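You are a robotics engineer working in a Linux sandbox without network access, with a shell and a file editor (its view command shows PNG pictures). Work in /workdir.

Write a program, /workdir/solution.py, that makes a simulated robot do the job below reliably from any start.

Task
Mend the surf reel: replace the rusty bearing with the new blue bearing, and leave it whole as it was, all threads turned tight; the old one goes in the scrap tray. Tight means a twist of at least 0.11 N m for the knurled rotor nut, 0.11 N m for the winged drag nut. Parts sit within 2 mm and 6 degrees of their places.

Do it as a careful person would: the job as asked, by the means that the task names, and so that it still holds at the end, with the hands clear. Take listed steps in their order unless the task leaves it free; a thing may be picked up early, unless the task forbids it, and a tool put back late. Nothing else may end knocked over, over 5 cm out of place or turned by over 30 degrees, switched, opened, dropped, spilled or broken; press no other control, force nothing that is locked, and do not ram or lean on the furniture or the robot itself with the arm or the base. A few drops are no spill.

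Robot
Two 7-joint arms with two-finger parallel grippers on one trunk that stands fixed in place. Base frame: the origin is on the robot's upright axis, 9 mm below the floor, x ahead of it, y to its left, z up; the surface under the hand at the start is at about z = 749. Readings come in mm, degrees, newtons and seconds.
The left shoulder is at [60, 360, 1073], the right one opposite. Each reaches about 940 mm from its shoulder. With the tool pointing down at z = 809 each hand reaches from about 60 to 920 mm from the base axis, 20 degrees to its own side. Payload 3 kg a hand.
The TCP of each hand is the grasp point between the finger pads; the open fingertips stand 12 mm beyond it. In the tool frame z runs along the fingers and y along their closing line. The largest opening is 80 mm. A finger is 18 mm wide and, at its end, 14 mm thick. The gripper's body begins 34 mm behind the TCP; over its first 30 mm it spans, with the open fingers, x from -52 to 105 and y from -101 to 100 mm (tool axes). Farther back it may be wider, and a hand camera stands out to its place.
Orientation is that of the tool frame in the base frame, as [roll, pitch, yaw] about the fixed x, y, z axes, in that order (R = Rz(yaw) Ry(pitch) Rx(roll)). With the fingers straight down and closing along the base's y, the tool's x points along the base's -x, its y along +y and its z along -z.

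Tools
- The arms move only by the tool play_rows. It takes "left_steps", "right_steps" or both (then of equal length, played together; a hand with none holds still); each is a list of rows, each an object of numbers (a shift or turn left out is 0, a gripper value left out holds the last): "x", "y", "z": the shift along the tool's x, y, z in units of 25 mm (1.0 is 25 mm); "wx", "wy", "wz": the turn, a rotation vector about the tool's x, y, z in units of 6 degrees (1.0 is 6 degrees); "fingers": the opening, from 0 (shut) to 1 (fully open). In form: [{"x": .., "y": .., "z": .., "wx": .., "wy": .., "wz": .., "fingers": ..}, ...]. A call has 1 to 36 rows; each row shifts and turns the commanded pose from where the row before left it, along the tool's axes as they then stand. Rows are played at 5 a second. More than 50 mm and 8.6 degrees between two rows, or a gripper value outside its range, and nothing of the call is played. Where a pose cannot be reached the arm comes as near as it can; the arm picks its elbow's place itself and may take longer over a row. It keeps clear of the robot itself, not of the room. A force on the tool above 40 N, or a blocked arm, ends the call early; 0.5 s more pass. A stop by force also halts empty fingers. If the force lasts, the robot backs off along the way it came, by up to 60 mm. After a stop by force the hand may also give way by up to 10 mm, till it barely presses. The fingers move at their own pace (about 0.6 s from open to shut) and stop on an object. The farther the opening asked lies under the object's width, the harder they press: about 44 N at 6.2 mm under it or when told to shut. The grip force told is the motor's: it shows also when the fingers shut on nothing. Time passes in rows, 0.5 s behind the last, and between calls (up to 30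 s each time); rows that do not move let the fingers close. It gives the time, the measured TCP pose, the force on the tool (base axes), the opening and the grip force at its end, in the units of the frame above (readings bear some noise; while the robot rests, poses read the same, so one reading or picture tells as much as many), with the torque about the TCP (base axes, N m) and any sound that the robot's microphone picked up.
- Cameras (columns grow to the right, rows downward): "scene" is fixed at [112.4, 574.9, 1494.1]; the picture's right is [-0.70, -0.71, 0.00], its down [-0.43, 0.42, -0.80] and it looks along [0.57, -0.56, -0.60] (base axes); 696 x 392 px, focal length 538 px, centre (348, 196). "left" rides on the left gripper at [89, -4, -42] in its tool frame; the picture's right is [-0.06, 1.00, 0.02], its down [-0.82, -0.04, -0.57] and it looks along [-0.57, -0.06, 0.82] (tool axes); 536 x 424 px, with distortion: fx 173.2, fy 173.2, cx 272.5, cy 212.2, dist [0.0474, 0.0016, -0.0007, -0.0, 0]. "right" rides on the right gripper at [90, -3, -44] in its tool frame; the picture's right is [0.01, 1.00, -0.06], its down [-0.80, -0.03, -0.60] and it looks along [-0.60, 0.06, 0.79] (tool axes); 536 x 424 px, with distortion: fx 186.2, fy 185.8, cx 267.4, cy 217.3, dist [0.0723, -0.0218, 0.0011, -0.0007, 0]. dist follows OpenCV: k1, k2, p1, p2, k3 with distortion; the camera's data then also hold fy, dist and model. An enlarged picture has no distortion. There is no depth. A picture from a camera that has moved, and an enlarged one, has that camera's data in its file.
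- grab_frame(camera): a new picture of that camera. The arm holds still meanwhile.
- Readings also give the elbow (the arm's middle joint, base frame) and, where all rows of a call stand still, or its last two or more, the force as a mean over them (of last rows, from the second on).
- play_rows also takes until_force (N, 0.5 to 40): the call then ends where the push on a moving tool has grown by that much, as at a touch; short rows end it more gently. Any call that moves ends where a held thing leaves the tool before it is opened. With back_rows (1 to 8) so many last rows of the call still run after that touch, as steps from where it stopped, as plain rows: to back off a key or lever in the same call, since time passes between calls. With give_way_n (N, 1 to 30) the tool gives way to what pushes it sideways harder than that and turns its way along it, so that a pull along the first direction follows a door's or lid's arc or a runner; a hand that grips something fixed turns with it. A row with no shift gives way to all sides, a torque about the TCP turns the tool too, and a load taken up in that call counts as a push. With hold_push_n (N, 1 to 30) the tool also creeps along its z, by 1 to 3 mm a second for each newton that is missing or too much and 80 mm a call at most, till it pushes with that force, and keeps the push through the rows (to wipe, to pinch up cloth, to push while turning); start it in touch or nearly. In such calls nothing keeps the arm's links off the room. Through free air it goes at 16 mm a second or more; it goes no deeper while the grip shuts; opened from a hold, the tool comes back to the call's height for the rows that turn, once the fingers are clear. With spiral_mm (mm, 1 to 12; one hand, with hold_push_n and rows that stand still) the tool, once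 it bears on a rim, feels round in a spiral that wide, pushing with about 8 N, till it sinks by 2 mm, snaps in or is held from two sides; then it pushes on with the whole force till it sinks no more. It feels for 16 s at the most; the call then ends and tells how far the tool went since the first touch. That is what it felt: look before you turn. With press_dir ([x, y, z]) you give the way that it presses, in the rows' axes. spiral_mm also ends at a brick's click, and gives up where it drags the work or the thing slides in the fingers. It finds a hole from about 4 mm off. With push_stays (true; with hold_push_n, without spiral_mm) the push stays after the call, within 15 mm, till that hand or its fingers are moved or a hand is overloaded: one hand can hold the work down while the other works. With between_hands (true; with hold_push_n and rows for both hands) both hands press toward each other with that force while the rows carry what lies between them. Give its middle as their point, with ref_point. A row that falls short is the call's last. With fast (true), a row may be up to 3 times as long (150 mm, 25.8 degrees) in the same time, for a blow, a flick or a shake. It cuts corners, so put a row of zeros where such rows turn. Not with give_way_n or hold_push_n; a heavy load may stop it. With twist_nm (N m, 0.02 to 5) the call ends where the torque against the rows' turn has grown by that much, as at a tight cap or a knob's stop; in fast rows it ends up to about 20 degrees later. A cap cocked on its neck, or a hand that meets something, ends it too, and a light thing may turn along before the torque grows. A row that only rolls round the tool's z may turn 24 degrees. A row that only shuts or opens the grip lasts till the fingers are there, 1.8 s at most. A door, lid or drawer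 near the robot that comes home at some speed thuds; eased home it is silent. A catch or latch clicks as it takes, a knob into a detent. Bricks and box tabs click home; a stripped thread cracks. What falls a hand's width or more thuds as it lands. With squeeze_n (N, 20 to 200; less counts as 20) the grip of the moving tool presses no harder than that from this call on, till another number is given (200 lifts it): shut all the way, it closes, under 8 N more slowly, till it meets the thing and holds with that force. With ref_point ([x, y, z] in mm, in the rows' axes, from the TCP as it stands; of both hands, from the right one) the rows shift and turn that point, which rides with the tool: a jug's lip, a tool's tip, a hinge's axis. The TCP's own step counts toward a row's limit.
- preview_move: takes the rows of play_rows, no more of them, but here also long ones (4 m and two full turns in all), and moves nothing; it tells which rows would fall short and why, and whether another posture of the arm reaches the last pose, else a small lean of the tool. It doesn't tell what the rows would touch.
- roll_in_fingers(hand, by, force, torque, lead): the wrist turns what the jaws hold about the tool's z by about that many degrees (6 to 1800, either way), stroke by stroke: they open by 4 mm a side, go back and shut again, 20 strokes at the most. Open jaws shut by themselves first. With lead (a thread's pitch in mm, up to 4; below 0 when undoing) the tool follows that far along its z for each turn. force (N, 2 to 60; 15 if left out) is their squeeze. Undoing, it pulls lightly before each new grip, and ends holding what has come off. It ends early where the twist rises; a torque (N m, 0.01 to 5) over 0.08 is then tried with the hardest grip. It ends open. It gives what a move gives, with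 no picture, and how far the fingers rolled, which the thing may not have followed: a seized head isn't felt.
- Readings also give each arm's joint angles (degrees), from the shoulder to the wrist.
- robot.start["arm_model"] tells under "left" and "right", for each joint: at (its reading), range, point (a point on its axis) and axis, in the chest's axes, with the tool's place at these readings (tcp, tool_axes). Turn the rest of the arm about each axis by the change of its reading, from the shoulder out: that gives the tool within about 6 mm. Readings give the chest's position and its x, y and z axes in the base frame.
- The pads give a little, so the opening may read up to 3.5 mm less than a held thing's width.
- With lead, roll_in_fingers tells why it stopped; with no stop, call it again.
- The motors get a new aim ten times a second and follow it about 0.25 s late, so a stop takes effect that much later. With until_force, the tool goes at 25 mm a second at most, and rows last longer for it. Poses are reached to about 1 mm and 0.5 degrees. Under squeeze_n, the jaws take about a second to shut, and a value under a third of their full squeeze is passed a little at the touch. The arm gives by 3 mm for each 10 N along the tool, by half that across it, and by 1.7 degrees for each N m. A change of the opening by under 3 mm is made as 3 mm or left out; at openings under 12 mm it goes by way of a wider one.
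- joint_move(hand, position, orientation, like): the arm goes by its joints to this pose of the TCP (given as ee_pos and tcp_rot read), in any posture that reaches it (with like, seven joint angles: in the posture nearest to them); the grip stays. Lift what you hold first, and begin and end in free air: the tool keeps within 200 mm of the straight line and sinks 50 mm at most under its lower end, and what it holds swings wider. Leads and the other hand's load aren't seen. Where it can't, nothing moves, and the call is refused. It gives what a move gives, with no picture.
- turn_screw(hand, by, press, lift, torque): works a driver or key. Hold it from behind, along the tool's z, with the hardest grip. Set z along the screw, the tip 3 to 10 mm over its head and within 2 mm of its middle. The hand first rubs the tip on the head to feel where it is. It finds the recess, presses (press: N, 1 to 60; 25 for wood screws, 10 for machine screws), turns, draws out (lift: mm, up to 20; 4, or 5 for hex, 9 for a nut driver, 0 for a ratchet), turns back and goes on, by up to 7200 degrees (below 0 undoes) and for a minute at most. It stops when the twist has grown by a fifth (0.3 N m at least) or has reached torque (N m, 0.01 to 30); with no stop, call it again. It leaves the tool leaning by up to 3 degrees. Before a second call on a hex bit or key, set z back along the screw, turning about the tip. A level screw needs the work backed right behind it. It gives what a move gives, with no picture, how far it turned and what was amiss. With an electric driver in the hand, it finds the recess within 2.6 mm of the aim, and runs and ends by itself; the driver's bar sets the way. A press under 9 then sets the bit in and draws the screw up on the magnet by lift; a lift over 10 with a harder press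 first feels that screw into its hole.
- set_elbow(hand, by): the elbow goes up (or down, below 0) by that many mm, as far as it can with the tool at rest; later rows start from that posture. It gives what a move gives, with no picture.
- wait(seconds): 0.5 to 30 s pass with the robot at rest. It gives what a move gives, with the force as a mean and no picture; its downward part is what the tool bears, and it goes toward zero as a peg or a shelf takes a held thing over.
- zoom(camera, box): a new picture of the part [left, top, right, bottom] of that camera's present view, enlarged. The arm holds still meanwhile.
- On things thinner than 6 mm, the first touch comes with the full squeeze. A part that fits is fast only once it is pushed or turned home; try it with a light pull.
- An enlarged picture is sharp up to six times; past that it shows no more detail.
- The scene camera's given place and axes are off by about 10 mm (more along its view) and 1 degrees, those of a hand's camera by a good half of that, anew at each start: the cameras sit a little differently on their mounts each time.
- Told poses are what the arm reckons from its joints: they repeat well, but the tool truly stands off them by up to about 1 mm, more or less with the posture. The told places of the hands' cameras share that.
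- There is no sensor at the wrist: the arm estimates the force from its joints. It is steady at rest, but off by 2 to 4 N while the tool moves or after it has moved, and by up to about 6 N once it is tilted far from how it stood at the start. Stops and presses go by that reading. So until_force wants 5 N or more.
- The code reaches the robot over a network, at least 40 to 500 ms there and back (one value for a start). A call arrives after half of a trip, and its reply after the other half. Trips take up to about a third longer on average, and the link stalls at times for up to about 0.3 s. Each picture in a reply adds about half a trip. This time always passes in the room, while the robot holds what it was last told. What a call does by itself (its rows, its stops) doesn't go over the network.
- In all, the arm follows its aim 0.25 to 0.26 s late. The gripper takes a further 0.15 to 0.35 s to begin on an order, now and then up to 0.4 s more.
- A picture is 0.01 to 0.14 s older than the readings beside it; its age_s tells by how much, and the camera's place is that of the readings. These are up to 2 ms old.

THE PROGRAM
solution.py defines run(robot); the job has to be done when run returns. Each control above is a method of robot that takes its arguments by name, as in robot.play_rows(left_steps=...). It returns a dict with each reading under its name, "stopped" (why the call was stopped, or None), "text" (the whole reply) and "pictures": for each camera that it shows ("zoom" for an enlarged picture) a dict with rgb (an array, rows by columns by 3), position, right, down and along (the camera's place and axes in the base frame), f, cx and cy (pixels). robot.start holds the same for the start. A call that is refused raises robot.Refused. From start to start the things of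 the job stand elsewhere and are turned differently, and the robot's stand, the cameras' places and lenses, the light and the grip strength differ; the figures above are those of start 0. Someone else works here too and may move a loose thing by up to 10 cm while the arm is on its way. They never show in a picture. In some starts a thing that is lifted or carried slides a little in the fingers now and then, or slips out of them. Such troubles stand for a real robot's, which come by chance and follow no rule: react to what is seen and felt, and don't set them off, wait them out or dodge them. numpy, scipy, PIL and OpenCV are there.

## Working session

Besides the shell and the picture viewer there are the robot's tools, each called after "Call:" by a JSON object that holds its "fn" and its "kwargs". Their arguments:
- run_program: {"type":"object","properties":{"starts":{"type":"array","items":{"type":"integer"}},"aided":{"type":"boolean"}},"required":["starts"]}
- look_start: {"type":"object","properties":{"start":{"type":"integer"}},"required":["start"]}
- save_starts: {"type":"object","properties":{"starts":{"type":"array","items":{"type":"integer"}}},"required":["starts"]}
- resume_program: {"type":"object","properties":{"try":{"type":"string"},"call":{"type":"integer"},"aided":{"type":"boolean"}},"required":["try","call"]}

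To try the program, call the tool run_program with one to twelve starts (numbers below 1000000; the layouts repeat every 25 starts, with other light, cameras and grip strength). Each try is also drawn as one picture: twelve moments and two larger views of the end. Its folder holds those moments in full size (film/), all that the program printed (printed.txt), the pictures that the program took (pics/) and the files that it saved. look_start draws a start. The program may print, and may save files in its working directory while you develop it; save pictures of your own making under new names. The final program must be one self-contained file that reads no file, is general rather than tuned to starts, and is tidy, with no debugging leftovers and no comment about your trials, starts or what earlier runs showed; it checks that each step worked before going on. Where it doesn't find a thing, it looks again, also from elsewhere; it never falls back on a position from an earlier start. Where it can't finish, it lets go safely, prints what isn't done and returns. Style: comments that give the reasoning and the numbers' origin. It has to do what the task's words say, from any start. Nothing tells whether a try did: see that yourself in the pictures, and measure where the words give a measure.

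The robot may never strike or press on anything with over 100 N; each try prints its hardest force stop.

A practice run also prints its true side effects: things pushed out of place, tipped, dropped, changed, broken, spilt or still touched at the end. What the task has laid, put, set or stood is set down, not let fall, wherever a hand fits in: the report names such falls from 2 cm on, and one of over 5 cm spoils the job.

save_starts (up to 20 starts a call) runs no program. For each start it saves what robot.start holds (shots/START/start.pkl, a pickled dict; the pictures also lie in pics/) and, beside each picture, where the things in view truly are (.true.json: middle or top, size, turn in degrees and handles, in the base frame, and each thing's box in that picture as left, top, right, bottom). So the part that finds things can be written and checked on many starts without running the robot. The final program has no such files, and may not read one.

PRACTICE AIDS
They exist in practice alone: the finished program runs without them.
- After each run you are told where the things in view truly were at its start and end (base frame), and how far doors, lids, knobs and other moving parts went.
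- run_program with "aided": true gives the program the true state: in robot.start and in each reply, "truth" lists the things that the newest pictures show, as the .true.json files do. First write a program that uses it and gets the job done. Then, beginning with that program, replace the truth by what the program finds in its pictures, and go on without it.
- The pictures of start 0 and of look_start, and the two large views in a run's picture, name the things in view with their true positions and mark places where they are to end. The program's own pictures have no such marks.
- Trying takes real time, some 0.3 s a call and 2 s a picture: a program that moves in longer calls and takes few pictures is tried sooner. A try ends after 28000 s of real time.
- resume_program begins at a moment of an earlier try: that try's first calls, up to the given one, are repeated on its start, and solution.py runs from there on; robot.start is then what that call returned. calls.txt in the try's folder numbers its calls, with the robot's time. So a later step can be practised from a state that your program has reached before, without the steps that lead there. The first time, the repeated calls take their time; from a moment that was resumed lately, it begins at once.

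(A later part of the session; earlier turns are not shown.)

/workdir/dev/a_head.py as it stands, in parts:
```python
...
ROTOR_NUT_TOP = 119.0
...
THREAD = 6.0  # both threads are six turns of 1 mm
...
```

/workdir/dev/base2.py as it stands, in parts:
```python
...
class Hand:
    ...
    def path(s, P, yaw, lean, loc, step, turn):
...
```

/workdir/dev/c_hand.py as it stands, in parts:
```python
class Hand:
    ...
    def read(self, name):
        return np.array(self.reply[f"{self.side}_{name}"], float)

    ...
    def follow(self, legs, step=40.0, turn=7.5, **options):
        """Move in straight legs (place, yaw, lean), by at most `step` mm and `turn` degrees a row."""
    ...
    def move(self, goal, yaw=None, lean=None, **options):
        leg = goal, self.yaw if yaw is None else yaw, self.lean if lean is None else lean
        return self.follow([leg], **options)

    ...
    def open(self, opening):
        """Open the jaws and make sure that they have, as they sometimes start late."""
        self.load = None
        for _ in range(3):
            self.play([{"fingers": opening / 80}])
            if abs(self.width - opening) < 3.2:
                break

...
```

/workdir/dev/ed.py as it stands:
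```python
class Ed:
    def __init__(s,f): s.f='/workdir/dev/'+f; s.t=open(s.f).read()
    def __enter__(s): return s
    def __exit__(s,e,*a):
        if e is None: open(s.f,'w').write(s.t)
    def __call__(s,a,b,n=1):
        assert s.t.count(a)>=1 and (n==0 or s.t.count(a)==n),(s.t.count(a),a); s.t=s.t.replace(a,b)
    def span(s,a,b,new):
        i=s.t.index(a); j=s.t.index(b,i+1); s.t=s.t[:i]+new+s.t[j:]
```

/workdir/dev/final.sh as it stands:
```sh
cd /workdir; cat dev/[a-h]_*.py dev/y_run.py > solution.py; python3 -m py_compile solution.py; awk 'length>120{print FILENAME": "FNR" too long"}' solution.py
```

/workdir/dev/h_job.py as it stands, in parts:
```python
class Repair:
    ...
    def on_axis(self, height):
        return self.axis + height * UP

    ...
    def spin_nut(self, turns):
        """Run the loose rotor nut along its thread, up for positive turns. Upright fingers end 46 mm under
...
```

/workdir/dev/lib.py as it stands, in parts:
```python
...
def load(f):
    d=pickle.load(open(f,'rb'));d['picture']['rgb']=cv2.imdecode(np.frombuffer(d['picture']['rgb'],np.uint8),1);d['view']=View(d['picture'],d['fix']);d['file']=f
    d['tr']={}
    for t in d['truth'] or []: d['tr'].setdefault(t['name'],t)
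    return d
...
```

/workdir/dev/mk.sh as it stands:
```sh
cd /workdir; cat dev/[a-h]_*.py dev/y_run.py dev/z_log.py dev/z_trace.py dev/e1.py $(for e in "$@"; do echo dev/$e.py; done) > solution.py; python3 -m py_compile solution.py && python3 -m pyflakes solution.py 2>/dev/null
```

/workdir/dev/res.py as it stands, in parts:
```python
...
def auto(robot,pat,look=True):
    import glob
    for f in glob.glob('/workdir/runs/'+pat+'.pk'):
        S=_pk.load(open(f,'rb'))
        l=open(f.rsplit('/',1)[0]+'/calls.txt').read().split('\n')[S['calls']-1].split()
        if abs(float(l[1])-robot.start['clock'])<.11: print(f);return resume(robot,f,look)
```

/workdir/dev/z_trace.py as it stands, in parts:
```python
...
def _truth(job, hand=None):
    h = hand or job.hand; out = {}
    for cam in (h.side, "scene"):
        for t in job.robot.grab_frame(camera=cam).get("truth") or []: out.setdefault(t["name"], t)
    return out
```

```bash
cd /workdir; awk '/===== 15/,/===== 16/' runs/114_start509/trace.txt | grep -vE "settle" | cut -c1-125 | head -62
```

```text
===== 15 refit and tighten the rotor nut
  travel 0 -> True #543 t=1101.0 r at=[-180.4   20.2  190.2] y=0 l=0 w=16.2 g=0 F=[ 1.2  0.3 -0.4] Tz=-0.01 j=[ 51. -18.  27.
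    roll 180 -> True #546 t=1104.6 r at=[-180.4   20.1  190.3] y=180 l=0 w=16.2 g=0 F=[-0.1 -1.8 -0.2] Tz=0.04 j=[  76.  -35.
   spot (0, 0) 0.0 0.81 0.8 [-180.8   20.5] [-180.3   20.5]
  sight rotor nut -> 0.81 #548 t=1105.6 r at=[-180.2   20.   190.3] y=180 l=0 w=16.2 g=0 F=[ 0.1 -1.4 -0.1] Tz=0.05 j=[  76. 
    move 0.0 0.0 -> True #552 t=1122.0 r at=[-180.4   20.8    9.4] y=0 l=0 w=27.2 g=0 F=[-1.4 -0.5  1.5] Tz=0.12 j=[35. -6. 4
    feel -> True #552 t=1122.0 r at=[-180.4   20.8    9.4] y=0 l=0 w=27.2 g=0 F=[-1.4 -0.5  1.5] Tz=0.12 j=[35. -6. 45. 57.] 
  travel 0.0 0.0 27 -> True #552 t=1122.0 r at=[-180.4   20.8    9.4] y=0 l=0 w=27.2 g=0 F=[-1.4 -0.5  1.5] Tz=0.12 j=[35. -6
    move 0.0 0.0 -> True #553 t=1123.3 r at=[-180.6   20.8   -0.2] y=0 l=0 w=27.2 g=0 F=[ 0.  -0.2  1.9] Tz=0.14 j=[34. -5. 4
    feel -> True #553 t=1123.3 r at=[-180.6   20.8   -0.2] y=0 l=0 w=27.2 g=0 F=[ 0.  -0.2  1.9] Tz=0.14 j=[34. -5. 46. 58.] 
    grip 19.1 200 -> True #554 t=1124.5 r at=[-180.5   20.7   -0.1] y=0 l=0 w=19.4 g=30 F=[ 0.2 -0.3  2.1] Tz=0.13 j=[34. -5.
  pick rotor nut 0.0 -> True #554 t=1124.5 r at=[-180.5   20.7    0. ] y=0 l=0 w=19.4 g=30 F=[ 0.2 -0.3  2.1] Tz=0.13 j=[34. 
    move 0.0 0.0 -> True #555 t=1125.7 r at=[-180.2   20.7   12.7] y=0 l=0 w=19.4 g=30 F=[ 0.2 -0.3 -2.3] Tz=-0.04 j=[35. -6.
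    feel -> True #555 t=1125.7 r at=[-180.2   20.7   12.7] y=0 l=0 w=19.4 g=30 F=[ 0.2 -0.3 -2.3] Tz=-0.04 j=[35. -6. 45. 57.
  fetch rotor nut -> None #555 t=1125.7 r at=[-180.2   20.7   12.7] y=0 l=0 w=19.4 g=30 F=[ 0.2 -0.3 -2.3] Tz=-0.04 j=[35. -6
      | stopped in row 4 (right hand): the held thing left the tool; the commanded pose is now the measured one
    move 135.5 0.0 -> True #560 t=1138.0 r at=[  0.2  -0.  121.9] y=136 l=0 w=27.0 g=0 F=[-1.6 -0.6  2.1] Tz=0.13 j=[ 56. -11
    feel -> True #560 t=1138.0 r at=[  0.2  -0.  121.9] y=136 l=0 w=27.0 g=0 F=[-1.6 -0.6  2.1] Tz=0.13 j=[ 56. -11.  65. -93
  travel 135.5 0.0 27 -> True #560 t=1138.0 r at=[  0.2  -0.  121.9] y=136 l=0 w=27.0 g=0 F=[-1.6 -0.6  2.1] Tz=0.13 j=[ 56. 
    move 135.5 0.0 -> True #561 t=1139.2 r at=[  0.3  -0.2 112.7] y=136 l=0 w=27.0 g=0 F=[-0.7 -0.7  2.7] Tz=0.11 j=[ 55. -11
    feel -> True #561 t=1139.2 r at=[  0.3  -0.2 112.7] y=136 l=0 w=27.0 g=0 F=[-0.7 -0.7  2.7] Tz=0.11 j=[ 55. -11.  66. -93
    grip 19.1 200 -> False #562 t=1140.4 r at=[  0.5  -0.1 112.8] y=136 l=0 w=5.8 g=30 F=[1.1 0.  2.8] Tz=0.11 j=[ 55. -11.  
  pick rotor nut 135.5 -> False #563 t=1141.4 r at=[  0.3  -0.1 112.6] y=136 l=0 w=26.8 g=0 F=[-0.4 -0.9  2.6] Tz=0.1 j=[ 55.
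  travel 180 -> True #564 t=1143.8 r at=[-180.8   19.7  190.2] y=180 l=0 w=26.8 g=0 F=[ 0.7 -0.2  1.6] Tz=0.02 j=[  76.  -36.
    roll -180 -> True #567 t=1147.4 r at=[-180.    20.8  189.9] y=0 l=0 w=26.8 g=0 F=[-1.1 -0.7 -0.9] Tz=0.08 j=[ 50. -17.  2
   spot (0, 0) 0.0 0.8 0.82 [-173.9   21.7] [-174.4   21.5]
  sight rotor nut -> 0.81 #569 t=1148.4 r at=[-180.1   20.9  189.8] y=0 l=0 w=26.8 g=0 F=[-1.  -1.1 -1. ] Tz=0.07 j=[ 50. -17
    move 0.0 0.0 -> True #573 t=1160.0 r at=[-173.6   21.5    9.4] y=0 l=0 w=26.8 g=0 F=[0.6 0.3 2.4] Tz=0.07 j=[34. -5. 46. 
    feel -> True #573 t=1160.0 r at=[-173.6   21.5    9.4] y=0 l=0 w=26.8 g=0 F=[0.6 0.3 2.4] Tz=0.07 j=[34. -5. 46. 56.] err
  travel 0.0 0.0 27 -> True #573 t=1160.0 r at=[-173.6   21.5    9.4] y=0 l=0 w=26.8 g=0 F=[0.6 0.3 2.4] Tz=0.07 j=[34. -5. 4
    move 0.0 0.0 -> True #574 t=1161.3 r at=[-173.7   21.4    0.3] y=0 l=0 w=26.8 g=0 F=[0.5 0.4 1.6] Tz=0.05 j=[33. -4. 46. 
    feel -> True #574 t=1161.3 r at=[-173.7   21.4    0.3] y=0 l=0 w=26.8 g=0 F=[0.5 0.4 1.6] Tz=0.05 j=[33. -4. 46. 56.] err
    grip 19.1 200 -> True #575 t=1162.9 r at=[-173.7   21.3    0.4] y=0 l=0 w=19.3 g=29 F=[0.5 0.3 1.4] Tz=0.05 j=[33. -4. 46
  pick rotor nut 0.0 -> True #575 t=1162.9 r at=[-174.1   21.3   -0. ] y=0 l=0 w=19.3 g=29 F=[0.5 0.3 1.4] Tz=0.05 j=[33. -4.
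    move 0.0 0.0 -> True #576 t=1164.1 r at=[-174.4   21.8   11.3] y=0 l=0 w=19.3 g=30 F=[ 0.   0.4 -1.4] Tz=0.0 j=[35. -6. 4
    feel -> True #576 t=1164.1 r at=[-174.4   21.8   11.3] y=0 l=0 w=19.3 g=30 F=[ 0.   0.4 -1.4] Tz=0.0 j=[35. -6. 46. 56.] 
  fetch rotor nut -> None #576 t=1164.1 r at=[-174.4   21.8   11.3] y=0 l=0 w=19.3 g=30 F=[ 0.   0.4 -1.4] Tz=0.0 j=[35. -6. 
      | stopped in row 5 (right hand): the held thing left the tool; the commanded pose is now the measured one
    move 135.5 0.0 -> True #581 t=1176.2 r at=[ -0.1  -0.  121.5] y=136 l=0 w=27.0 g=0 F=[-0.9  0.5  2.2] Tz=0.11 j=[ 55. -11
    feel -> True #581 t=1176.2 r at=[ -0.1  -0.  121.5] y=136 l=0 w=27.0 g=0 F=[-0.9  0.5  2.2] Tz=0.11 j=[ 55. -11.  65. -94
  travel 135.5 0.0 27 -> True #581 t=1176.2 r at=[ -0.1  -0.  121.5] y=136 l=0 w=27.0 g=0 F=[-0.9  0.5  2.2] Tz=0.11 j=[ 55. 
    move 135.5 0.0 -> True #582 t=1177.5 r at=[  0.    0.2 112.6] y=136 l=0 w=27.0 g=0 F=[-1.3 -1.8  3.4] Tz=0.09 j=[ 54. -11
    feel -> True #582 t=1177.5 r at=[  0.    0.2 112.6] y=136 l=0 w=27.0 g=0 F=[-1.3 -1.8  3.4] Tz=0.09 j=[ 54. -11.  65. -93
    grip 19.1 200 -> False #583 t=1178.8 r at=[  0.    0.3 112.3] y=136 l=0 w=5.8 g=30 F=[-0.6 -1.5  3.4] Tz=0.12 j=[ 54. -10
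  pick rotor nut 135.5 -> False #584 t=1180.0 r at=[  0.    0.3 112.3] y=136 l=0 w=26.8 g=0 F=[-1.2 -1.9  3.4] Tz=0.09 j=[ 54
  travel 180 -> True #585 t=1182.5 r at=[-174.4   20.9  190.1] y=180 l=0 w=26.8 g=0 F=[-0.6 -0.2 -0.4] Tz=-0.04 j=[  74.  -34
    roll -180 -> True #588 t=1186.0 r at=[-174.    21.3  190.2] y=0 l=0 w=26.8 g=0 F=[ 0.2 -1.   0.1] Tz=0.1 j=[ 47. -14.  27
   spot (0, 0) 0.0 0.0 0.0 [-241.6  -45.9] [-241.6  -45.9]
  sight rotor nut -> 0.0 #590 t=1187.0 r at=[-174.    21.4  190.2] y=0 l=0 w=26.8 g=0 F=[ 0.4 -0.9 -0.3] Tz=0.09 j=[ 47. -15.
  travel 0.0 -> True #591 t=1189.6 r at=[-140.    -1.1  350.4] y=0 l=0 w=26.8 g=0 F=[-0.7 -2.4  0.4] Tz=0.01 j=[ 52. -20.  19
  travel 0 -> True #594 t=1192.5 r at=[-189.8  -87.8  190.3] y=0 l=0 w=26.8 g=0 F=[ 0.  -0.1 -0.2] Tz=0.0 j=[ 50. -29.  15.  
    roll 180 -> True #597 t=1196.1 r at=[-190.1  -88.2  189.8] y=180 l=0 w=26.8 g=0 F=[-1.3 -0.4  0.4] Tz=0.05 j=[  78.  -53.
   spot (180, 0) 0.0 0.72 0.73 [-191.  -87.] [-191.   -86.9]
  sight rotor nut -> 0.73 #599 t=1197.1 r at=[-189.8  -88.3  189.8] y=180 l=0 w=26.8 g=0 F=[-1.5 -0.8  0.1] Tz=0.05 j=[  78. 
  travel 0.0 -> True #600 t=1203.6 r at=[-139.5   -1.2  350.1] y=0 l=0 w=26.8 g=0 F=[-0.9 -2.3 -1.3] Tz=0.08 j=[ 51. -18.  19
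    move -60.0 24 -> True #605 t=1216.8 r at=[-191.3  -86.9   16.9] y=-60 l=24 w=30.8 g=0 F=[-2.   0.9  1.8] Tz=0.11 j=[-17. 
    feel -> True #605 t=1216.8 r at=[-191.3  -86.9   16.9] y=-60 l=24 w=30.8 g=0 F=[-2.   0.9  1.8] Tz=0.11 j=[-17.  41.  33.
  travel -60.0 24 30.8 -> True #605 t=1216.8 r at=[-191.3  -86.9   16.9] y=-60 l=24 w=30.8 g=0 F=[-2.   0.9  1.8] Tz=0.11 j=[
    move -60.0 24 -> True #606 t=1218.4 r at=[-191.1  -86.7   -0.2] y=-60 l=24 w=30.8 g=0 F=[-1.7  0.3  2.3] Tz=0.12 j=[-24. 
    feel -> True #606 t=1218.4 r at=[-191.1  -86.7   -0.2] y=-60 l=24 w=30.8 g=0 F=[-1.7  0.3  2.3] Tz=0.12 j=[-24.  49.  37.
    grip 0 200 -> False #608 t=1220.7 r at=[-191.2  -86.8   -0.3] y=-60 l=24 w=19.4 g=29 F=[-1.3  0.4  1.2] Tz=0.07 j=[-24.  
  pick rotor nut -60.0 -> True #608 t=1220.7 r at=[-191.1  -87.     0. ] y=-60 l=24 w=19.4 g=29 F=[-1.3  0.4  1.2] Tz=0.07 j=
```

```bash
cd /workdir; awk '/===== 7 /,/===== 8 /' runs/114_start511/trace.txt | grep -E "grip|pick|\||spot" | cut -c1-120 | head -44; for s in 500 501 502 503 504 505 506 507 508 509 510 511; do echo -n "$s "; grep -m1 "grip 19.1" runs/114_start$s/trace.txt | grep -o " g=[0-9]*"; done
```

```text
    grip 7 20 -> True #197 t=392.6 l at=[ 0.2  0.4 83.7] y=4 l=0 w=7.5 g=15 F=[-1.3  0.2  2.8] Tz=0.23 j=[32. -9. 51. 31
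  pick rotor 4.0 20 -> True #197 t=392.6 l at=[-0.   0.4 84. ] y=4 l=0 w=7.5 g=15 F=[-1.3  0.2  2.8] Tz=0.23 j=[32. -9. 
    grip 19.1 -> True #212 t=422.4 l at=[  0.2  -0.2 112. ] y=-152 l=-55 w=19.5 g=27 F=[-3.4 -0.7  2.3] Tz=-0.28 j=[ 27.
    grip 19.1 -> True #216 t=430.1 l at=[ -0.3  -0.8 111.9] y=-152 l=-55 w=19.5 g=27 F=[-2.3 -0.6  2.2] Tz=-0.27 j=[ 27.
    grip 19.1 -> True #220 t=437.1 l at=[ -0.4  -0.3 112.2] y=-152 l=-55 w=19.2 g=27 F=[-3.8 -2.7  0.5] Tz=-0.1 j=[ 27. 
    grip 7 20 -> True #234 t=464.0 l at=[-0.3 -0.2 84.1] y=46 l=0 w=7.3 g=22 F=[ 1.5 -1.7  3.7] Tz=0.15 j=[28. -7. 46. 7
  pick rotor 46.0 20 -> True #234 t=464.0 l at=[-0.  0. 84.] y=46 l=0 w=7.3 g=22 F=[ 1.5 -1.7  3.7] Tz=0.15 j=[28. -7. 4
    grip 19.1 -> True #248 t=493.2 l at=[ -0.3  -0.4 116. ] y=-130 l=25 w=19.5 g=27 F=[2.2 0.1 5.7] Tz=0.14 j=[  56.  -1
    grip 19.1 -> True #252 t=503.3 l at=[ -0.2  -0.7 115.9] y=-130 l=25 w=19.2 g=27 F=[-0.7 -0.9  4.8] Tz=0.37 j=[  56. 
    grip 19.1 -> True #256 t=514.2 l at=[ -0.3  -0.7 116. ] y=-130 l=25 w=19.2 g=27 F=[ 2.1 -0.4  4.7] Tz=0.2 j=[  56.  
    grip 19.1 -> True #260 t=524.7 l at=[ -0.2  -0.4 115.7] y=-130 l=25 w=19.2 g=27 F=[ 2.4 -1.1  5.8] Tz=0.35 j=[  57. 
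    grip 19.1 -> True #264 t=535.4 l at=[ -0.2  -0.3 115.7] y=-130 l=25 w=19.0 g=26 F=[-0.9  0.9  4.7] Tz=0.26 j=[  57. 
    grip 19.1 -> True #268 t=545.6 l at=[ -0.5  -0.6 116.2] y=-130 l=25 w=19.0 g=27 F=[ 1.7 -0.3  5.7] Tz=0.28 j=[  57. 
    grip 19.1 -> True #272 t=556.4 l at=[ -0.4  -0.4 116.1] y=-130 l=25 w=19.0 g=27 F=[0.9 0.1 4.7] Tz=0.32 j=[  57.  -1
    grip 19.1 -> True #276 t=567.4 l at=[ -0.2  -0.2 116. ] y=-130 l=25 w=19.0 g=27 F=[ 0.8 -1.6  5.3] Tz=0.27 j=[  57. 
    grip 19.1 -> True #280 t=577.6 l at=[ -0.1  -0.4 115.8] y=-130 l=25 w=19.2 g=27 F=[1.2 1.2 3.9] Tz=0.16 j=[  58.  -1
    grip 19.1 -> True #284 t=588.4 l at=[ -0.2  -0.3 115.8] y=-130 l=25 w=19.2 g=27 F=[ 2.1 -0.6  4.4] Tz=0.19 j=[  58. 
    grip 19.1 -> True #288 t=599.2 l at=[ -0.2  -0.6 115.9] y=-130 l=25 w=19.2 g=26 F=[ 2.9 -1.6  4.8] Tz=0.24 j=[  58. 
    grip 19.1 -> True #292 t=609.3 l at=[ -0.3  -0.6 116.1] y=-130 l=25 w=19.5 g=27 F=[ 2.7 -1.1  4.5] Tz=0.19 j=[  59. 
    grip 19.1 -> True #296 t=620.1 l at=[ -0.5  -0.8 116.1] y=-130 l=25 w=19.5 g=27 F=[ 2.8 -1.6  4.3] Tz=0.2 j=[  59.  
    grip 19.1 -> True #300 t=631.0 l at=[ -0.1  -0.5 115.9] y=-130 l=25 w=19.5 g=27 F=[1.5 0.1 4.8] Tz=0.09 j=[  59.  -1
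    grip 19.1 -> True #304 t=641.4 l at=[ -0.7  -0.9 116.1] y=-130 l=25 w=19.5 g=27 F=[ 1.  -1.4  4. ] Tz=0.18 j=[  60. 
    grip 19.1 -> True #308 t=652.2 l at=[ -0.2  -0.4 116. ] y=-130 l=25 w=19.5 g=27 F=[-1.4 -0.1  5. ] Tz=0.24 j=[  59. 
    grip 19.1 -> True #312 t=663.5 l at=[ -0.3  -0.5 115.9] y=-130 l=25 w=19.8 g=27 F=[-0.2  1.4  4.9] Tz=0.23 j=[  59. 
    grip 19.1 -> True #316 t=674.6 l at=[ -0.2  -0.5 115.9] y=-130 l=25 w=19.8 g=27 F=[2.4 0.2 5.8] Tz=0.3 j=[  59.  -13
    grip 19.1 -> True #320 t=685.5 l at=[ -0.5  -0.8 116.1] y=-130 l=25 w=19.8 g=27 F=[1.7 0.  4.9] Tz=0.16 j=[  59.  -1
    grip 19.1 -> True #324 t=696.6 l at=[ -0.3  -0.6 116. ] y=-130 l=25 w=19.8 g=27 F=[ 4.1 -0.9  3.5] Tz=0.11 j=[  59. 
    grip 19.1 -> True #328 t=707.7 l at=[ -0.4  -0.7 115.9] y=-130 l=25 w=19.8 g=27 F=[ 2.  -0.7  3.2] Tz=0.15 j=[  59. 
    grip 19.1 -> True #332 t=718.5 l at=[ -0.2  -0.6 115.8] y=-130 l=25 w=19.8 g=27 F=[ 0.8 -4.8  4.6] Tz=0.16 j=[  59. 
    grip 19.1 -> True #336 t=729.4 l at=[  0.1  -0.3 115.4] y=-130 l=25 w=19.8 g=28 F=[ 2.9 -1.8  3.9] Tz=0.11 j=[  59. 
    grip 19.1 -> True #340 t=739.9 l at=[  0.2  -0.2 115.6] y=-130 l=25 w=19.5 g=27 F=[-1.  -0.1  4. ] Tz=0.26 j=[  59. 
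    grip 19.1 -> True #344 t=750.5 l at=[ -0.3  -0.3 116.1] y=-130 l=25 w=19.8 g=27 F=[ 1.3 -0.5  4.8] Tz=0.12 j=[  60. 
    grip 19.1 -> True #348 t=760.9 l at=[ -0.4   0.  115.7] y=-130 l=25 w=19.5 g=26 F=[-0.3 -1.3  4. ] Tz=0.27 j=[  61. 
    grip 19.1 200 -> True #359 t=781.8 l at=[  0.   -0.1 111.5] y=-86 l=0 w=19.2 g=28 F=[-1.2 -0.8  5.1] Tz=0.1 j=[ 49. 
  pick rotor nut -85.5 -> True #359 t=781.8 l at=[  0.    0.  111.4] y=-86 l=0 w=19.2 g=28 F=[-1.2 -0.8  5.1] Tz=0.1 j=[
      | stopped in row 8 (left hand): the force on the tool changed by as much as was asked; the commanded pose now lies
    grip 7 20 -> True #373 t=812.4 l at=[-0.3  0.7 84. ] y=4 l=0 w=7.3 g=22 F=[ 0.3 -1.1  1.7] Tz=0.1 j=[ 37. -12.  53. 
  pick rotor 4.0 20 -> True #373 t=812.4 l at=[-0.   0.7 84. ] y=4 l=0 w=7.3 g=22 F=[ 0.3 -1.1  1.7] Tz=0.1 j=[ 37. -12.
    grip 19.1 -> True #387 t=840.3 l at=[  0.2  -0.2 112.3] y=-152 l=-55 w=19.5 g=27 F=[-3.1 -1.8  1.2] Tz=-0.42 j=[ 32.
    grip 19.1 -> True #391 t=847.4 l at=[ -0.3  -0.4 111.6] y=-152 l=-55 w=19.5 g=26 F=[-3.6 -2.4 -0.1] Tz=-0.25 j=[ 31.
    grip 19.1 -> True #395 t=854.5 l at=[  0.2  -0.2 112.4] y=-152 l=-55 w=19.5 g=26 F=[-0.4 -0.8  0.2] Tz=-0.23 j=[ 32.
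    grip 7 20 -> True #409 t=881.7 l at=[-0.1  0.4 83.8] y=55 l=0 w=7.3 g=23 F=[-0.8 -1.3  3.8] Tz=0.11 j=[31. -9. 47. 8
  pick rotor 55.0 20 -> True #409 t=881.7 l at=[-0.3  0.2 84. ] y=55 l=0 w=7.3 g=23 F=[-0.8 -1.3  3.8] Tz=0.11 j=[31. -9
    grip 19.1 -> True #423 t=910.1 l at=[  0.3   0.  115.7] y=-130 l=25 w=19.8 g=26 F=[ 3.  -1.3  3.4] Tz=0.26 j=[  60. 
500  g=32
501  g=45
502  g=32
503  g=34
504  g=27
505  g=43
506  g=40
507  g=33
508  g=42
509  g=30
510  g=28
511  g=27
```

```bash
cd /workdir; python3 - <<'E'
import sys;sys.path.insert(0,'/workdir/dev')
from ed import Ed
with Ed('h_job.py') as e:
    e('''        self.spin_nut(THREAD + 0.3)
''','''        self.spin_nut(THREAD + 0.6)  # each stroke loses a few degrees, and past its end the nut only idles
''')
import pickle
for s in (509,511):
  for k in (7,16): print(s,k,pickle.load(open(f'/workdir/runs/114_start{s}/state{k:02d}.pk','rb'))['calls'])
E
cat > dev/e15.py <<'E'
def run(robot):
    job=auto(robot,'114_start*/state16',look=False);h=job.hand;B=job.bench
    h.white=np.array([170.,170,170])
    if h.sign*h.yaw>100: h.yaw-=360*h.sign
    lean,height=-55,ROTOR_NUT_TOP-7;h.point=np.array([-5.,0,12]);middle=h.yaw+8
    def nut():
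        T=_truth(job);return [(k,v['yaw'],v['centre'][2]-job.axis[2]) for k,v in T.items() if 'rotor' in k]
    def tz():
        h.reply={**h.reply,**robot.wait(seconds=1.5)}
        return h.read('torque')[2]+np.cross(h.tcp-job.axis,h.read('contact_force'))[2]/1000
    print(nut())
    grip,clear=job.on_axis(height),job.on_axis(height+2.5)
    for d in (3,6,9,12,15,18,21,24,27,30):
        h.follow([(clear,h.yaw,lean)]+[(p,middle+15,lean) for p in np.linspace(clear,grip,4)],until_force=20)
        h.grip(19.1);h.move(grip,middle+15-d,lean,turn=4);a=tz();w=h.width;h.open(25);b=tz()
        print(d,'w',w,'held %.3f'%(a-b))
    print(nut())
E
sh dev/mk.sh res e15
```

```text
509 7 177
509 16 907
511 7 182
511 16 1045
```

Call:
{"fn": "resume_program", "kwargs": {"try": "114_start509", "call": 907, "aided": true}}

```text
start 509: the program ran to its end; ended at 1924 s after 64 calls; force stops 0; side effects: none; picture: runs/115_start509/film.png
truly, at the start (base frame, mm): blue bearing middle [695.0, 79.0, 745.0], turned 93.0 degrees; surf reel rotor middle [771.0, -83.0, 851.0], turned -90.0 degrees; surf reel spool middle [762.0, -83.0, 872.0], turned -90.0 degrees; winged drag nut middle [762.0, -83.0, 907.0], turned 22.0 degrees; scrap tray top [767.0, -237.0, 743.0], turned -123.0 degrees; red pawl middle [705.0, 236.0, 743.0], turned 81.0 degrees; red pawl middle [714.0, 284.0, 743.0], turned 3.0 degrees
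truly, at the end (base frame, mm): blue bearing middle [763.0, -83.0, 833.0], turned 124.0 degrees; surf reel rotor middle [768.0, -90.0, 851.0], turned -140.0 degrees; clicker gear middle [642.0, 7.0, 742.0], turned 179.0 degrees; red spool shim middle [643.0, -53.0, 742.0], turned 180.0 degrees; surf reel spool middle [622.0, -213.0, 764.0], turned -90.0 degrees; knurled rotor nut middle [762.0, -83.0, 852.0], turned 54.0 degrees; winged drag nut middle [643.0, -123.0, 749.0], turned 0.0 degrees; rusty bearing middle [766.0, -237.0, 749.0], turned -115.0 degrees; scrap tray top [767.0, -237.0, 743.0], turned -123.0 degrees; scrap tray middle [767.0, -237.0, 750.0], turned -123.0 degrees; pawl spring middle [815.0, 155.0, 743.0], turned -169.0 degrees; surf reel leaflet middle [1047.0, -195.0, 872.0], turned -109.0 degrees; red pawl middle [705.0, 236.0, 743.0], turned 81.0 degrees; red pawl middle [714.0, 284.0, 743.0], turned 3.0 degrees; bronze click wheel middle [790.0, 289.0, 743.0], turned -54.0 degrees; fly reel spool middle [912.0, 307.0, 759.0], turned -86.0 degrees
/workdir/runs/114_start509/state16.pk
[('surf reel rotor', -137.0, np.float64(111.69996344594676)), ('knurled rotor nut', 54.0, np.float64(112.69996344594676))]
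3 w 19.3 held 0.058
6 w 19.3 held 0.010
9 w 19.1 held 0.079
12 w 19.1 held 0.138
15 w 19.1 held 0.083
18 w 19.1 held 0.032
21 w 19.3 held 0.074
24 w 19.3 held 0.138
27 w 19.3 held 0.174
30 w 19.4 held 0.048
[('surf reel rotor', -140.0, np.float64(111.69996344594676)), ('knurled rotor nut', 54.0, np.float64(112.69996344594676))]
```

```bash
cd /workdir; python3 - <<'E'
import sys;sys.path.insert(0,'/workdir/dev')
from ed import Ed
with Ed('h_job.py') as e:
    e("# each stroke loses a few degrees, and past its end the nut only idles","# the pads slip a little, and past the thread's end the nut only idles")
E
sh dev/final.sh; cp solution.py dev/old/solution_116.py; diff dev/old/solution_111.py solution.py
```

```text
670,674c670,676
<     mask = cv2.morphologyEx(np.uint8((r > 1.8 * b) & (g > 0.61 * r)), cv2.MORPH_CLOSE, np.ones((3, 3)))
<     for outline in cv2.findContours(mask, cv2.RETR_EXTERNAL, cv2.CHAIN_APPROX_SIMPLE)[0]:
<         box = cv2.minAreaRect(outline)
<         if abs(2 * np.sort(box[1]) - (80, 100)).sum() < 35 and cv2.contourArea(outline) > 0.7 * np.prod(box[1]):
<             return np.array([grid[0, 0] + (2 * i, 2 * j, 0) for j, i in cv2.boxPoints(box)])
---
>     yellow = np.uint8((r > 1.8 * b) & (g > 0.61 * r))
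>     for gap in (3, 13):  # cells of 2 mm; the wider gap bridges a part that has fallen across the tray
>         mask = cv2.morphologyEx(yellow, cv2.MORPH_CLOSE, np.ones((gap, gap)))
>         for outline in cv2.findContours(mask, cv2.RETR_EXTERNAL, cv2.CHAIN_APPROX_SIMPLE)[0]:
>             box = cv2.minAreaRect(outline)
>             if abs(2 * np.sort(box[1]) - (80, 100)).sum() < 35 and cv2.contourArea(outline) > 0.7 * np.prod(box[1]):
>                 return np.array([grid[0, 0] + (2 * i, 2 * j, 0) for j, i in cv2.boxPoints(box)])
701,703c703,710
< def changed_pixels(before, now):
<     """How much each pixel differs between two pictures from one place, soft shadows and a pixel's shift aside."""
<     shades = [np.log(cv2.GaussianBlur(view.rgb, (0, 0), 0.7) + 40) for view in (before, now)]
---
> def changed_pixels(before, now, table):
>     """How much each pixel differs between two pictures from nearly one place, soft shadows and a pixel's shift
>     aside. Poses repeat only to half a degree, so the earlier picture is first shifted onto the later one."""
>     pixels = np.indices(now.rgb.shape[1::-1]).T
>     points = now.on_level(pixels, table)
>     sources = np.float32(pixels + before.project(points) - now.project(points))
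>     shifted = cv2.remap(before.rgb, sources, None, cv2.INTER_CUBIC, borderMode=cv2.BORDER_REPLICATE)
>     shades = [np.log(cv2.GaussianBlur(rgb.clip(0), (0, 0), 0.7) + 40) for rgb in (shifted, now.rgb)]
825c832
<         change = changed_pixels(self.first_survey, view)
---
>         change = changed_pixels(self.first_survey, view, self.axis[2])
1085a1093,1098
>     def in_tray(self):
>         """The parts that were last seen inside the tray's rim."""
>         rim = self.tray[:, :2].astype(np.float32)
>         return [part for part in self.parts
>                 if part.place is not None and cv2.pointPolygonTest(rim, tuple(part.place[:2]), True) > 3]
> 
1087c1100,1106
<         """Stand the part in the middle of the tray, whose floor is 4 mm up; done when it is seen in there."""
---
>         """Stand the part in the middle of the tray, whose floor is 4 mm up; done when it is seen in there.
>         Good parts that have fallen into the tray are taken out first."""
>         for stray in self.in_tray():
>             if stray is not part:
>                 self.fetch(stray, self.hands[0])
>                 with suppress(Slipped):
>                     self.set_down(stray, self.hand)
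1091c1110
<             if cv2.pointPolygonTest(self.tray[:, :2].astype(np.float32), tuple(part.place[:2]), True) > 3:
---
>             if part in self.in_tray():
1393c1412
<         self.spin_nut(THREAD + 0.3)
---
>         self.spin_nut(THREAD + 0.6)  # the pads slip a little, and past the thread's end the nut only idles
```

Call:
{"fn": "run_program", "kwargs": {"starts": [512,513,514,515,516,517,518,519,520,521,522,523]}}

```text
start 512: the program ran to its end; ended at 2288 s after 1000 calls; force stops 0; side effects: none; picture: runs/116_start512/film.png
truly, at the start (base frame, mm): blue bearing middle [494.0, 7.0, 740.0], turned 108.0 degrees; surf reel rotor middle [655.0, -91.0, 847.0], turned -96.0 degrees; surf reel spool middle [646.0, -90.0, 867.0], turned -96.0 degrees; winged drag nut middle [646.0, -90.0, 901.0], turned 25.0 degrees; scrap tray top [763.0, 38.0, 738.0], turned 61.0 degrees; red pawl middle [619.0, 196.0, 738.0], turned 21.0 degrees; pawl spring middle [688.0, 144.0, 738.0], turned 149.0 degrees; red pawl middle [705.0, 217.0, 738.0], turned -12.0 degrees; pawl spring middle [698.0, 306.0, 738.0], turned 154.0 degrees; fly reel spool middle [805.0, 259.0, 754.0], turned -80.0 degrees; bronze click wheel middle [604.0, 319.0, 738.0], turned -47.0 degrees; scrap tray middle [763.0, 38.0, 745.0], turned 61.0 degrees; wooden grip middle [675.0, 443.0, 747.0], turned -114.0 degrees
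truly, at the end (base frame, mm): surf reel rotor middle [654.0, -91.0, 847.0], turned -96.0 degrees; surf reel spool middle [646.0, -89.0, 867.0], turned -99.0 degrees; winged drag nut middle [646.0, -90.0, 901.0], turned 167.0 degrees; rusty bearing middle [762.0, 38.0, 744.0], turned -64.0 degrees; scrap tray top [763.0, 38.0, 738.0], turned 61.0 degrees; gear bridge middle [441.0, -557.0, 771.0], turned -19.0 degrees; brass drive gear middle [391.0, -657.0, 739.0], turned -109.0 degrees
The reel is mended.

start 513: the program ran to its end; ended at 2280 s after 1036 calls; force stops 0; side effects: none; picture: runs/116_start513/film.png
truly, at the start (base frame, mm): blue bearing middle [669.0, 155.0, 743.0], turned 139.0 degrees; surf reel rotor middle [793.0, 125.0, 849.0], turned -85.0 degrees; surf reel spool middle [785.0, 125.0, 869.0], turned -85.0 degrees; winged drag nut middle [785.0, 125.0, 903.0], turned -85.0 degrees; scrap tray top [805.0, -20.0, 741.0], turned -65.0 degrees; red pawl middle [691.0, 392.0, 741.0], turned 82.0 degrees; red pawl middle [707.0, 444.0, 741.0], turned -45.0 degrees; bronze click wheel middle [713.0, 497.0, 741.0], turned -52.0 degrees; pawl spring middle [802.0, 439.0, 741.0], turned -109.0 degrees
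truly, at the end (base frame, mm): bearing retainer middle [785.0, 125.0, 833.0], turned -127.0 degrees; surf reel rotor middle [793.0, 126.0, 849.0], turned -85.0 degrees; clicker gear middle [785.0, 124.0, 861.0], turned -88.0 degrees; red spool shim middle [785.0, 124.0, 867.0], turned -118.0 degrees; surf reel spool middle [785.0, 125.0, 870.0], turned -87.0 degrees; knurled rotor nut middle [785.0, 125.0, 850.0], turned -83.0 degrees; winged drag nut middle [785.0, 125.0, 903.0], turned 55.0 degrees; rusty bearing middle [803.0, -23.0, 747.0], turned -49.0 degrees; scrap tray top [806.0, -20.0, 741.0], turned -65.0 degrees
The reel is mended.

start 514: the program ran to its end; ended at 2204 s after 1005 calls; force stops 0; side effects: none; picture: runs/116_start514/film.png
truly, at the start (base frame, mm): blue bearing middle [795.0, 231.0, 736.0], turned 174.0 degrees; surf reel rotor middle [795.0, 75.0, 843.0], turned -88.0 degrees; surf reel spool middle [786.0, 74.0, 863.0], turned -88.0 degrees; winged drag nut middle [786.0, 74.0, 897.0], turned 113.0 degrees; scrap tray top [779.0, -101.0, 734.0], turned -106.0 degrees; gear bridge middle [669.0, -380.0, 768.0], turned -100.0 degrees; scrap tray middle [779.0, -101.0, 742.0], turned -106.0 degrees
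truly, at the end (base frame, mm): blue bearing middle [787.0, 74.0, 824.0], turned -140.0 degrees; bearing retainer middle [786.0, 74.0, 827.0], turned -85.0 degrees; surf reel rotor middle [795.0, 75.0, 843.0], turned -89.0 degrees; clicker gear middle [787.0, 74.0, 855.0], turned -77.0 degrees; red spool shim middle [786.0, 74.0, 860.0], turned -47.0 degrees; surf reel spool middle [786.0, 75.0, 863.0], turned -91.0 degrees; knurled rotor nut middle [786.0, 74.0, 843.0], turned -67.0 degrees; winged drag nut middle [786.0, 74.0, 897.0], turned 164.0 degrees; rusty bearing middle [776.0, -101.0, 740.0], turned 70.0 degrees; scrap tray top [779.0, -101.0, 734.0], turned -106.0 degrees
The reel is mended.

start 515: the program ran to its end; ended at 2287 s after 1134 calls; force stops 0; side effects: none; picture: runs/116_start515/film.png
truly, at the start (base frame, mm): blue bearing middle [709.0, 124.0, 738.0], turned 76.0 degrees; surf reel rotor middle [650.0, -18.0, 845.0], turned -85.0 degrees; surf reel spool middle [642.0, -19.0, 865.0], turned -85.0 degrees; winged drag nut middle [642.0, -19.0, 899.0], turned -85.0 degrees; scrap tray top [571.0, -155.0, 737.0], turned -100.0 degrees; pawl spring middle [638.0, 308.0, 737.0], turned 173.0 degrees; red pawl middle [549.0, 316.0, 737.0], turned 8.0 degrees; red pawl middle [554.0, 250.0, 737.0], turned 73.0 degrees; pawl spring middle [658.0, 221.0, 737.0], turned -141.0 degrees; scrap tray middle [571.0, -155.0, 744.0], turned -100.0 degrees; fly reel spool middle [763.0, 275.0, 753.0], turned -98.0 degrees; bronze click wheel middle [638.0, 410.0, 736.0], turned -123.0 degrees
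truly, at the end (base frame, mm): 
The reel is mended.

start 516: the program ran to its end; ended at 2133 s after 1028 calls; force stops 0; side effects: none; picture: runs/116_start516/film.png
truly, at the start (base frame, mm): blue bearing middle [659.0, 250.0, 751.0], turned 95.0 degrees; surf reel rotor middle [770.0, 77.0, 857.0], turned -87.0 degrees; surf reel spool middle [761.0, 76.0, 878.0], turned -87.0 degrees; winged drag nut middle [761.0, 76.0, 912.0], turned -87.0 degrees; scrap tray top [648.0, -14.0, 749.0], turned -80.0 degrees; scrap tray middle [648.0, -14.0, 756.0], turned -80.0 degrees; red pawl middle [684.0, 327.0, 749.0], turned 65.0 degrees
truly, at the end (base frame, mm): surf reel rotor middle [770.0, 77.0, 857.0], turned -88.0 degrees; surf reel spool middle [761.0, 77.0, 878.0], turned -86.0 degrees; winged drag nut middle [761.0, 76.0, 912.0], turned 179.0 degrees; rusty bearing middle [647.0, -14.0, 755.0], turned -138.0 degrees; scrap tray top [648.0, -14.0, 749.0], turned -80.0 degrees
The reel is mended.

start 517: the program ran to its end; ended at 1617 s after 761 calls; force stops 0; side effects: surf nut on the floor; picture: runs/116_start517/film.png
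truly, at the start (base frame, mm): blue bearing middle [435.0, 159.0, 736.0], turned 25.0 degrees; surf reel rotor middle [580.0, -1.0, 842.0], turned -96.0 degrees; surf reel spool middle [572.0, 0.0, 863.0], turned -96.0 degrees; winged drag nut middle [572.0, 0.0, 897.0], turned -96.0 degrees; scrap tray top [503.0, -193.0, 734.0], turned -53.0 degrees; pawl spring middle [623.0, 223.0, 734.0], turned -130.0 degrees; red pawl middle [533.0, 326.0, 734.0], turned -5.0 degrees; fly reel spool middle [741.0, 331.0, 750.0], turned -75.0 degrees; bronze click wheel middle [552.0, 388.0, 734.0], turned -144.0 degrees; red pawl middle [602.0, 399.0, 734.0], turned -14.0 degrees; pawl spring middle [672.0, 400.0, 734.0], turned 152.0 degrees; scrap tray middle [503.0, -193.0, 741.0], turned -53.0 degrees; wooden grip middle [544.0, 457.0, 743.0], turned -141.0 degrees
truly, at the end (base frame, mm): blue bearing middle [572.0, 0.0, 824.0], turned 18.0 degrees; surf reel rotor middle [580.0, -2.0, 842.0], turned -96.0 degrees; clicker gear middle [453.0, 100.0, 733.0], turned -180.0 degrees; red spool shim middle [452.0, 40.0, 733.0], turned -180.0 degrees; surf reel spool middle [402.0, -110.0, 755.0], turned -90.0 degrees; winged drag nut middle [452.0, -29.0, 740.0], turned -180.0 degrees; rusty bearing middle [502.0, -193.0, 740.0], turned 70.0 degrees; scrap tray top [503.0, -193.0, 734.0], turned -53.0 degrees; brass drive gear middle [325.0, -540.0, 735.0], turned -145.0 degrees
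Couldn't refit and tighten the rotor nut: the rotor nut wasn't found.
Not done: refit and tighten the rotor nut; turn the rotor back; refit the clicker gear; refit the shim; refit the spool; refit and tighten the drag nut; check the reel; check the scrap tray.

start 518: the program ran to its end; ended at 1954 s after 992 calls; force stops 0; side effects: none; picture: runs/116_start518/film.png
truly, at the start (base frame, mm): blue bearing middle [576.0, 108.0, 746.0], turned -23.0 degrees; surf reel rotor middle [770.0, 19.0, 852.0], turned -83.0 degrees; surf reel spool middle [762.0, 18.0, 873.0], turned -83.0 degrees; winged drag nut middle [762.0, 18.0, 906.0], turned -83.0 degrees; scrap tray top [742.0, -101.0, 744.0], turned -100.0 degrees
truly, at the end (base frame, mm): blue bearing middle [762.0, 18.0, 834.0], turned -27.0 degrees; bearing retainer middle [762.0, 18.0, 836.0], turned -97.0 degrees; surf reel rotor middle [771.0, 19.0, 852.0], turned -83.0 degrees; clicker gear middle [762.0, 18.0, 864.0], turned -85.0 degrees; red spool shim middle [762.0, 18.0, 870.0], turned -85.0 degrees; surf reel spool middle [762.0, 18.0, 873.0], turned -85.0 degrees; knurled rotor nut middle [762.0, 18.0, 853.0], turned -54.0 degrees; winged drag nut middle [762.0, 18.0, 907.0], turned 165.0 degrees; rusty bearing middle [740.0, -100.0, 750.0], turned 2.0 degrees; scrap tray top [742.0, -101.0, 744.0], turned -100.0 degrees
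The reel is mended.

start 519: the program ran to its end; ended at 1976 s after 999 calls; force stops 1, the hardest at 40 N; side effects: none; picture: runs/116_start519/film.png
truly, at the start (base frame, mm): blue bearing middle [677.0, 38.0, 751.0], turned -114.0 degrees; surf reel rotor middle [753.0, -49.0, 858.0], turned -89.0 degrees; surf reel spool middle [745.0, -49.0, 878.0], turned -89.0 degrees; winged drag nut middle [745.0, -49.0, 912.0], turned 8.0 degrees; scrap tray top [718.0, -215.0, 749.0], turned -98.0 degrees; red pawl middle [666.0, 220.0, 749.0], turned -3.0 degrees; red pawl middle [652.0, 281.0, 749.0], turned -58.0 degrees; bronze click wheel middle [695.0, 337.0, 749.0], turned -51.0 degrees
truly, at the end (base frame, mm): blue bearing middle [745.0, -49.0, 839.0], turned -82.0 degrees; surf reel rotor middle [753.0, -49.0, 858.0], turned -88.0 degrees; surf reel spool middle [745.0, -49.0, 878.0], turned -91.0 degrees; winged drag nut middle [745.0, -49.0, 912.0], turned -15.0 degrees; rusty bearing middle [718.0, -216.0, 755.0], turned 127.0 degrees; scrap tray top [718.0, -215.0, 749.0], turned -98.0 degrees
The reel is mended.

start 520: the program ran to its end; ended at 2056 s after 960 calls; force stops 0; side effects: none; picture: runs/116_start520/film.png
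truly, at the start (base frame, mm): blue bearing middle [388.0, 111.0, 752.0], turned 52.0 degrees; surf reel rotor middle [594.0, 75.0, 859.0], turned -87.0 degrees; surf reel spool middle [586.0, 75.0, 879.0], turned -87.0 degrees; winged drag nut middle [586.0, 75.0, 913.0], turned -87.0 degrees; scrap tray top [558.0, -75.0, 751.0], turned -109.0 degrees; red pawl middle [563.0, 394.0, 751.0], turned -16.0 degrees; pawl spring middle [618.0, 378.0, 751.0], turned -153.0 degrees; red pawl middle [509.0, 451.0, 751.0], turned -11.0 degrees; gear cover middle [640.0, -375.0, 766.0], turned -134.0 degrees
truly, at the end (base frame, mm): surf reel rotor middle [594.0, 76.0, 859.0], turned -87.0 degrees; surf reel spool middle [586.0, 75.0, 879.0], turned -88.0 degrees; winged drag nut middle [586.0, 75.0, 913.0], turned 143.0 degrees; rusty bearing middle [556.0, -75.0, 756.0], turned -85.0 degrees; scrap tray top [558.0, -75.0, 751.0], turned -109.0 degrees; brass drive gear middle [419.0, -491.0, 752.0], turned -130.0 degrees; wooden grip middle [519.0, 516.0, 759.0], turned -33.0 degrees; twin grip handle middle [515.0, -666.0, 762.0], turned -128.0 degrees
The reel is mended.

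start 521: the program ran to its end; ended at 1991 s after 1022 calls; force stops 0; side effects: none; picture: runs/116_start521/film.png
truly, at the start (base frame, mm): blue bearing middle [759.0, -98.0, 744.0], turned -141.0 degrees; surf reel rotor middle [778.0, 48.0, 851.0], turned -87.0 degrees; surf reel spool middle [770.0, 47.0, 871.0], turned -87.0 degrees; winged drag nut middle [770.0, 47.0, 905.0], turned -87.0 degrees; scrap tray top [547.0, 152.0, 742.0], turned -26.0 degrees; gear bridge middle [638.0, -404.0, 775.0], turned -59.0 degrees; scrap tray middle [547.0, 152.0, 749.0], turned -26.0 degrees; red pawl middle [694.0, 315.0, 742.0], turned 65.0 degrees; pinion gear middle [740.0, -498.0, 746.0], turned -145.0 degrees; gear cover middle [846.0, -451.0, 757.0], turned -66.0 degrees
truly, at the end (base frame, mm): surf reel rotor middle [778.0, 48.0, 851.0], turned -87.0 degrees; surf reel spool middle [769.0, 47.0, 871.0], turned -91.0 degrees; winged drag nut middle [770.0, 47.0, 905.0], turned -179.0 degrees; rusty bearing middle [544.0, 152.0, 748.0], turned -45.0 degrees; scrap tray top [547.0, 152.0, 742.0], turned -26.0 degrees
The reel is mended.

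start 522: the program ran to its end; ended at 2323 s after 1158 calls; force stops 0; side effects: none; picture: runs/116_start522/film.png
truly, at the start (base frame, mm): blue bearing middle [403.0, 51.0, 743.0], turned -178.0 degrees; surf reel rotor middle [599.0, 18.0, 849.0], turned -85.0 degrees; surf reel spool middle [591.0, 18.0, 870.0], turned -85.0 degrees; winged drag nut middle [591.0, 18.0, 905.0], turned -45.0 degrees; scrap tray top [470.0, -61.0, 741.0], turned -60.0 degrees; scrap tray middle [470.0, -61.0, 748.0], turned -60.0 degrees
truly, at the end (base frame, mm): surf reel rotor middle [599.0, 19.0, 849.0], turned -86.0 degrees; surf reel spool middle [591.0, 18.0, 870.0], turned -87.0 degrees; winged drag nut middle [591.0, 18.0, 904.0], turned 164.0 degrees; rusty bearing middle [468.0, -63.0, 747.0], turned -89.0 degrees; scrap tray top [470.0, -61.0, 741.0], turned -60.0 degrees; brass drive gear middle [453.0, -616.0, 742.0], turned -31.0 degrees
The reel is mended.

start 523: the program ran to its end; ended at 2000 s after 959 calls; force stops 0; side effects: none; picture: runs/116_start523/film.png
truly, at the start (base frame, mm): blue bearing middle [702.0, 23.0, 741.0], turned -88.0 degrees; surf reel rotor middle [688.0, -65.0, 847.0], turned -93.0 degrees; surf reel spool middle [680.0, -65.0, 867.0], turned -93.0 degrees; winged drag nut middle [680.0, -65.0, 902.0], turned 131.0 degrees; scrap tray top [611.0, -222.0, 739.0], turned -115.0 degrees; red pawl middle [626.0, 208.0, 739.0], turned -19.0 degrees; red pawl middle [673.0, 226.0, 739.0], turned -7.0 degrees; bronze click wheel middle [613.0, 334.0, 739.0], turned -72.0 degrees; pawl spring middle [746.0, 203.0, 739.0], turned -176.0 degrees; scrap tray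 middle [611.0, -222.0, 746.0], turned -115.0 degrees; pawl spring middle [728.0, 278.0, 739.0], turned 166.0 degrees
truly, at the end (base frame, mm): blue bearing middle [680.0, -65.0, 829.0], turned -16.0 degrees; surf reel rotor middle [688.0, -66.0, 847.0], turned -93.0 degrees; surf reel spool middle [680.0, -65.0, 867.0], turned -95.0 degrees; winged drag nut middle [680.0, -65.0, 901.0], turned -2.0 degrees; rusty bearing middle [610.0, -222.0, 745.0], turned 141.0 degrees; scrap tray top [611.0, -222.0, 739.0], turned -115.0 degrees
The reel is mended.
```

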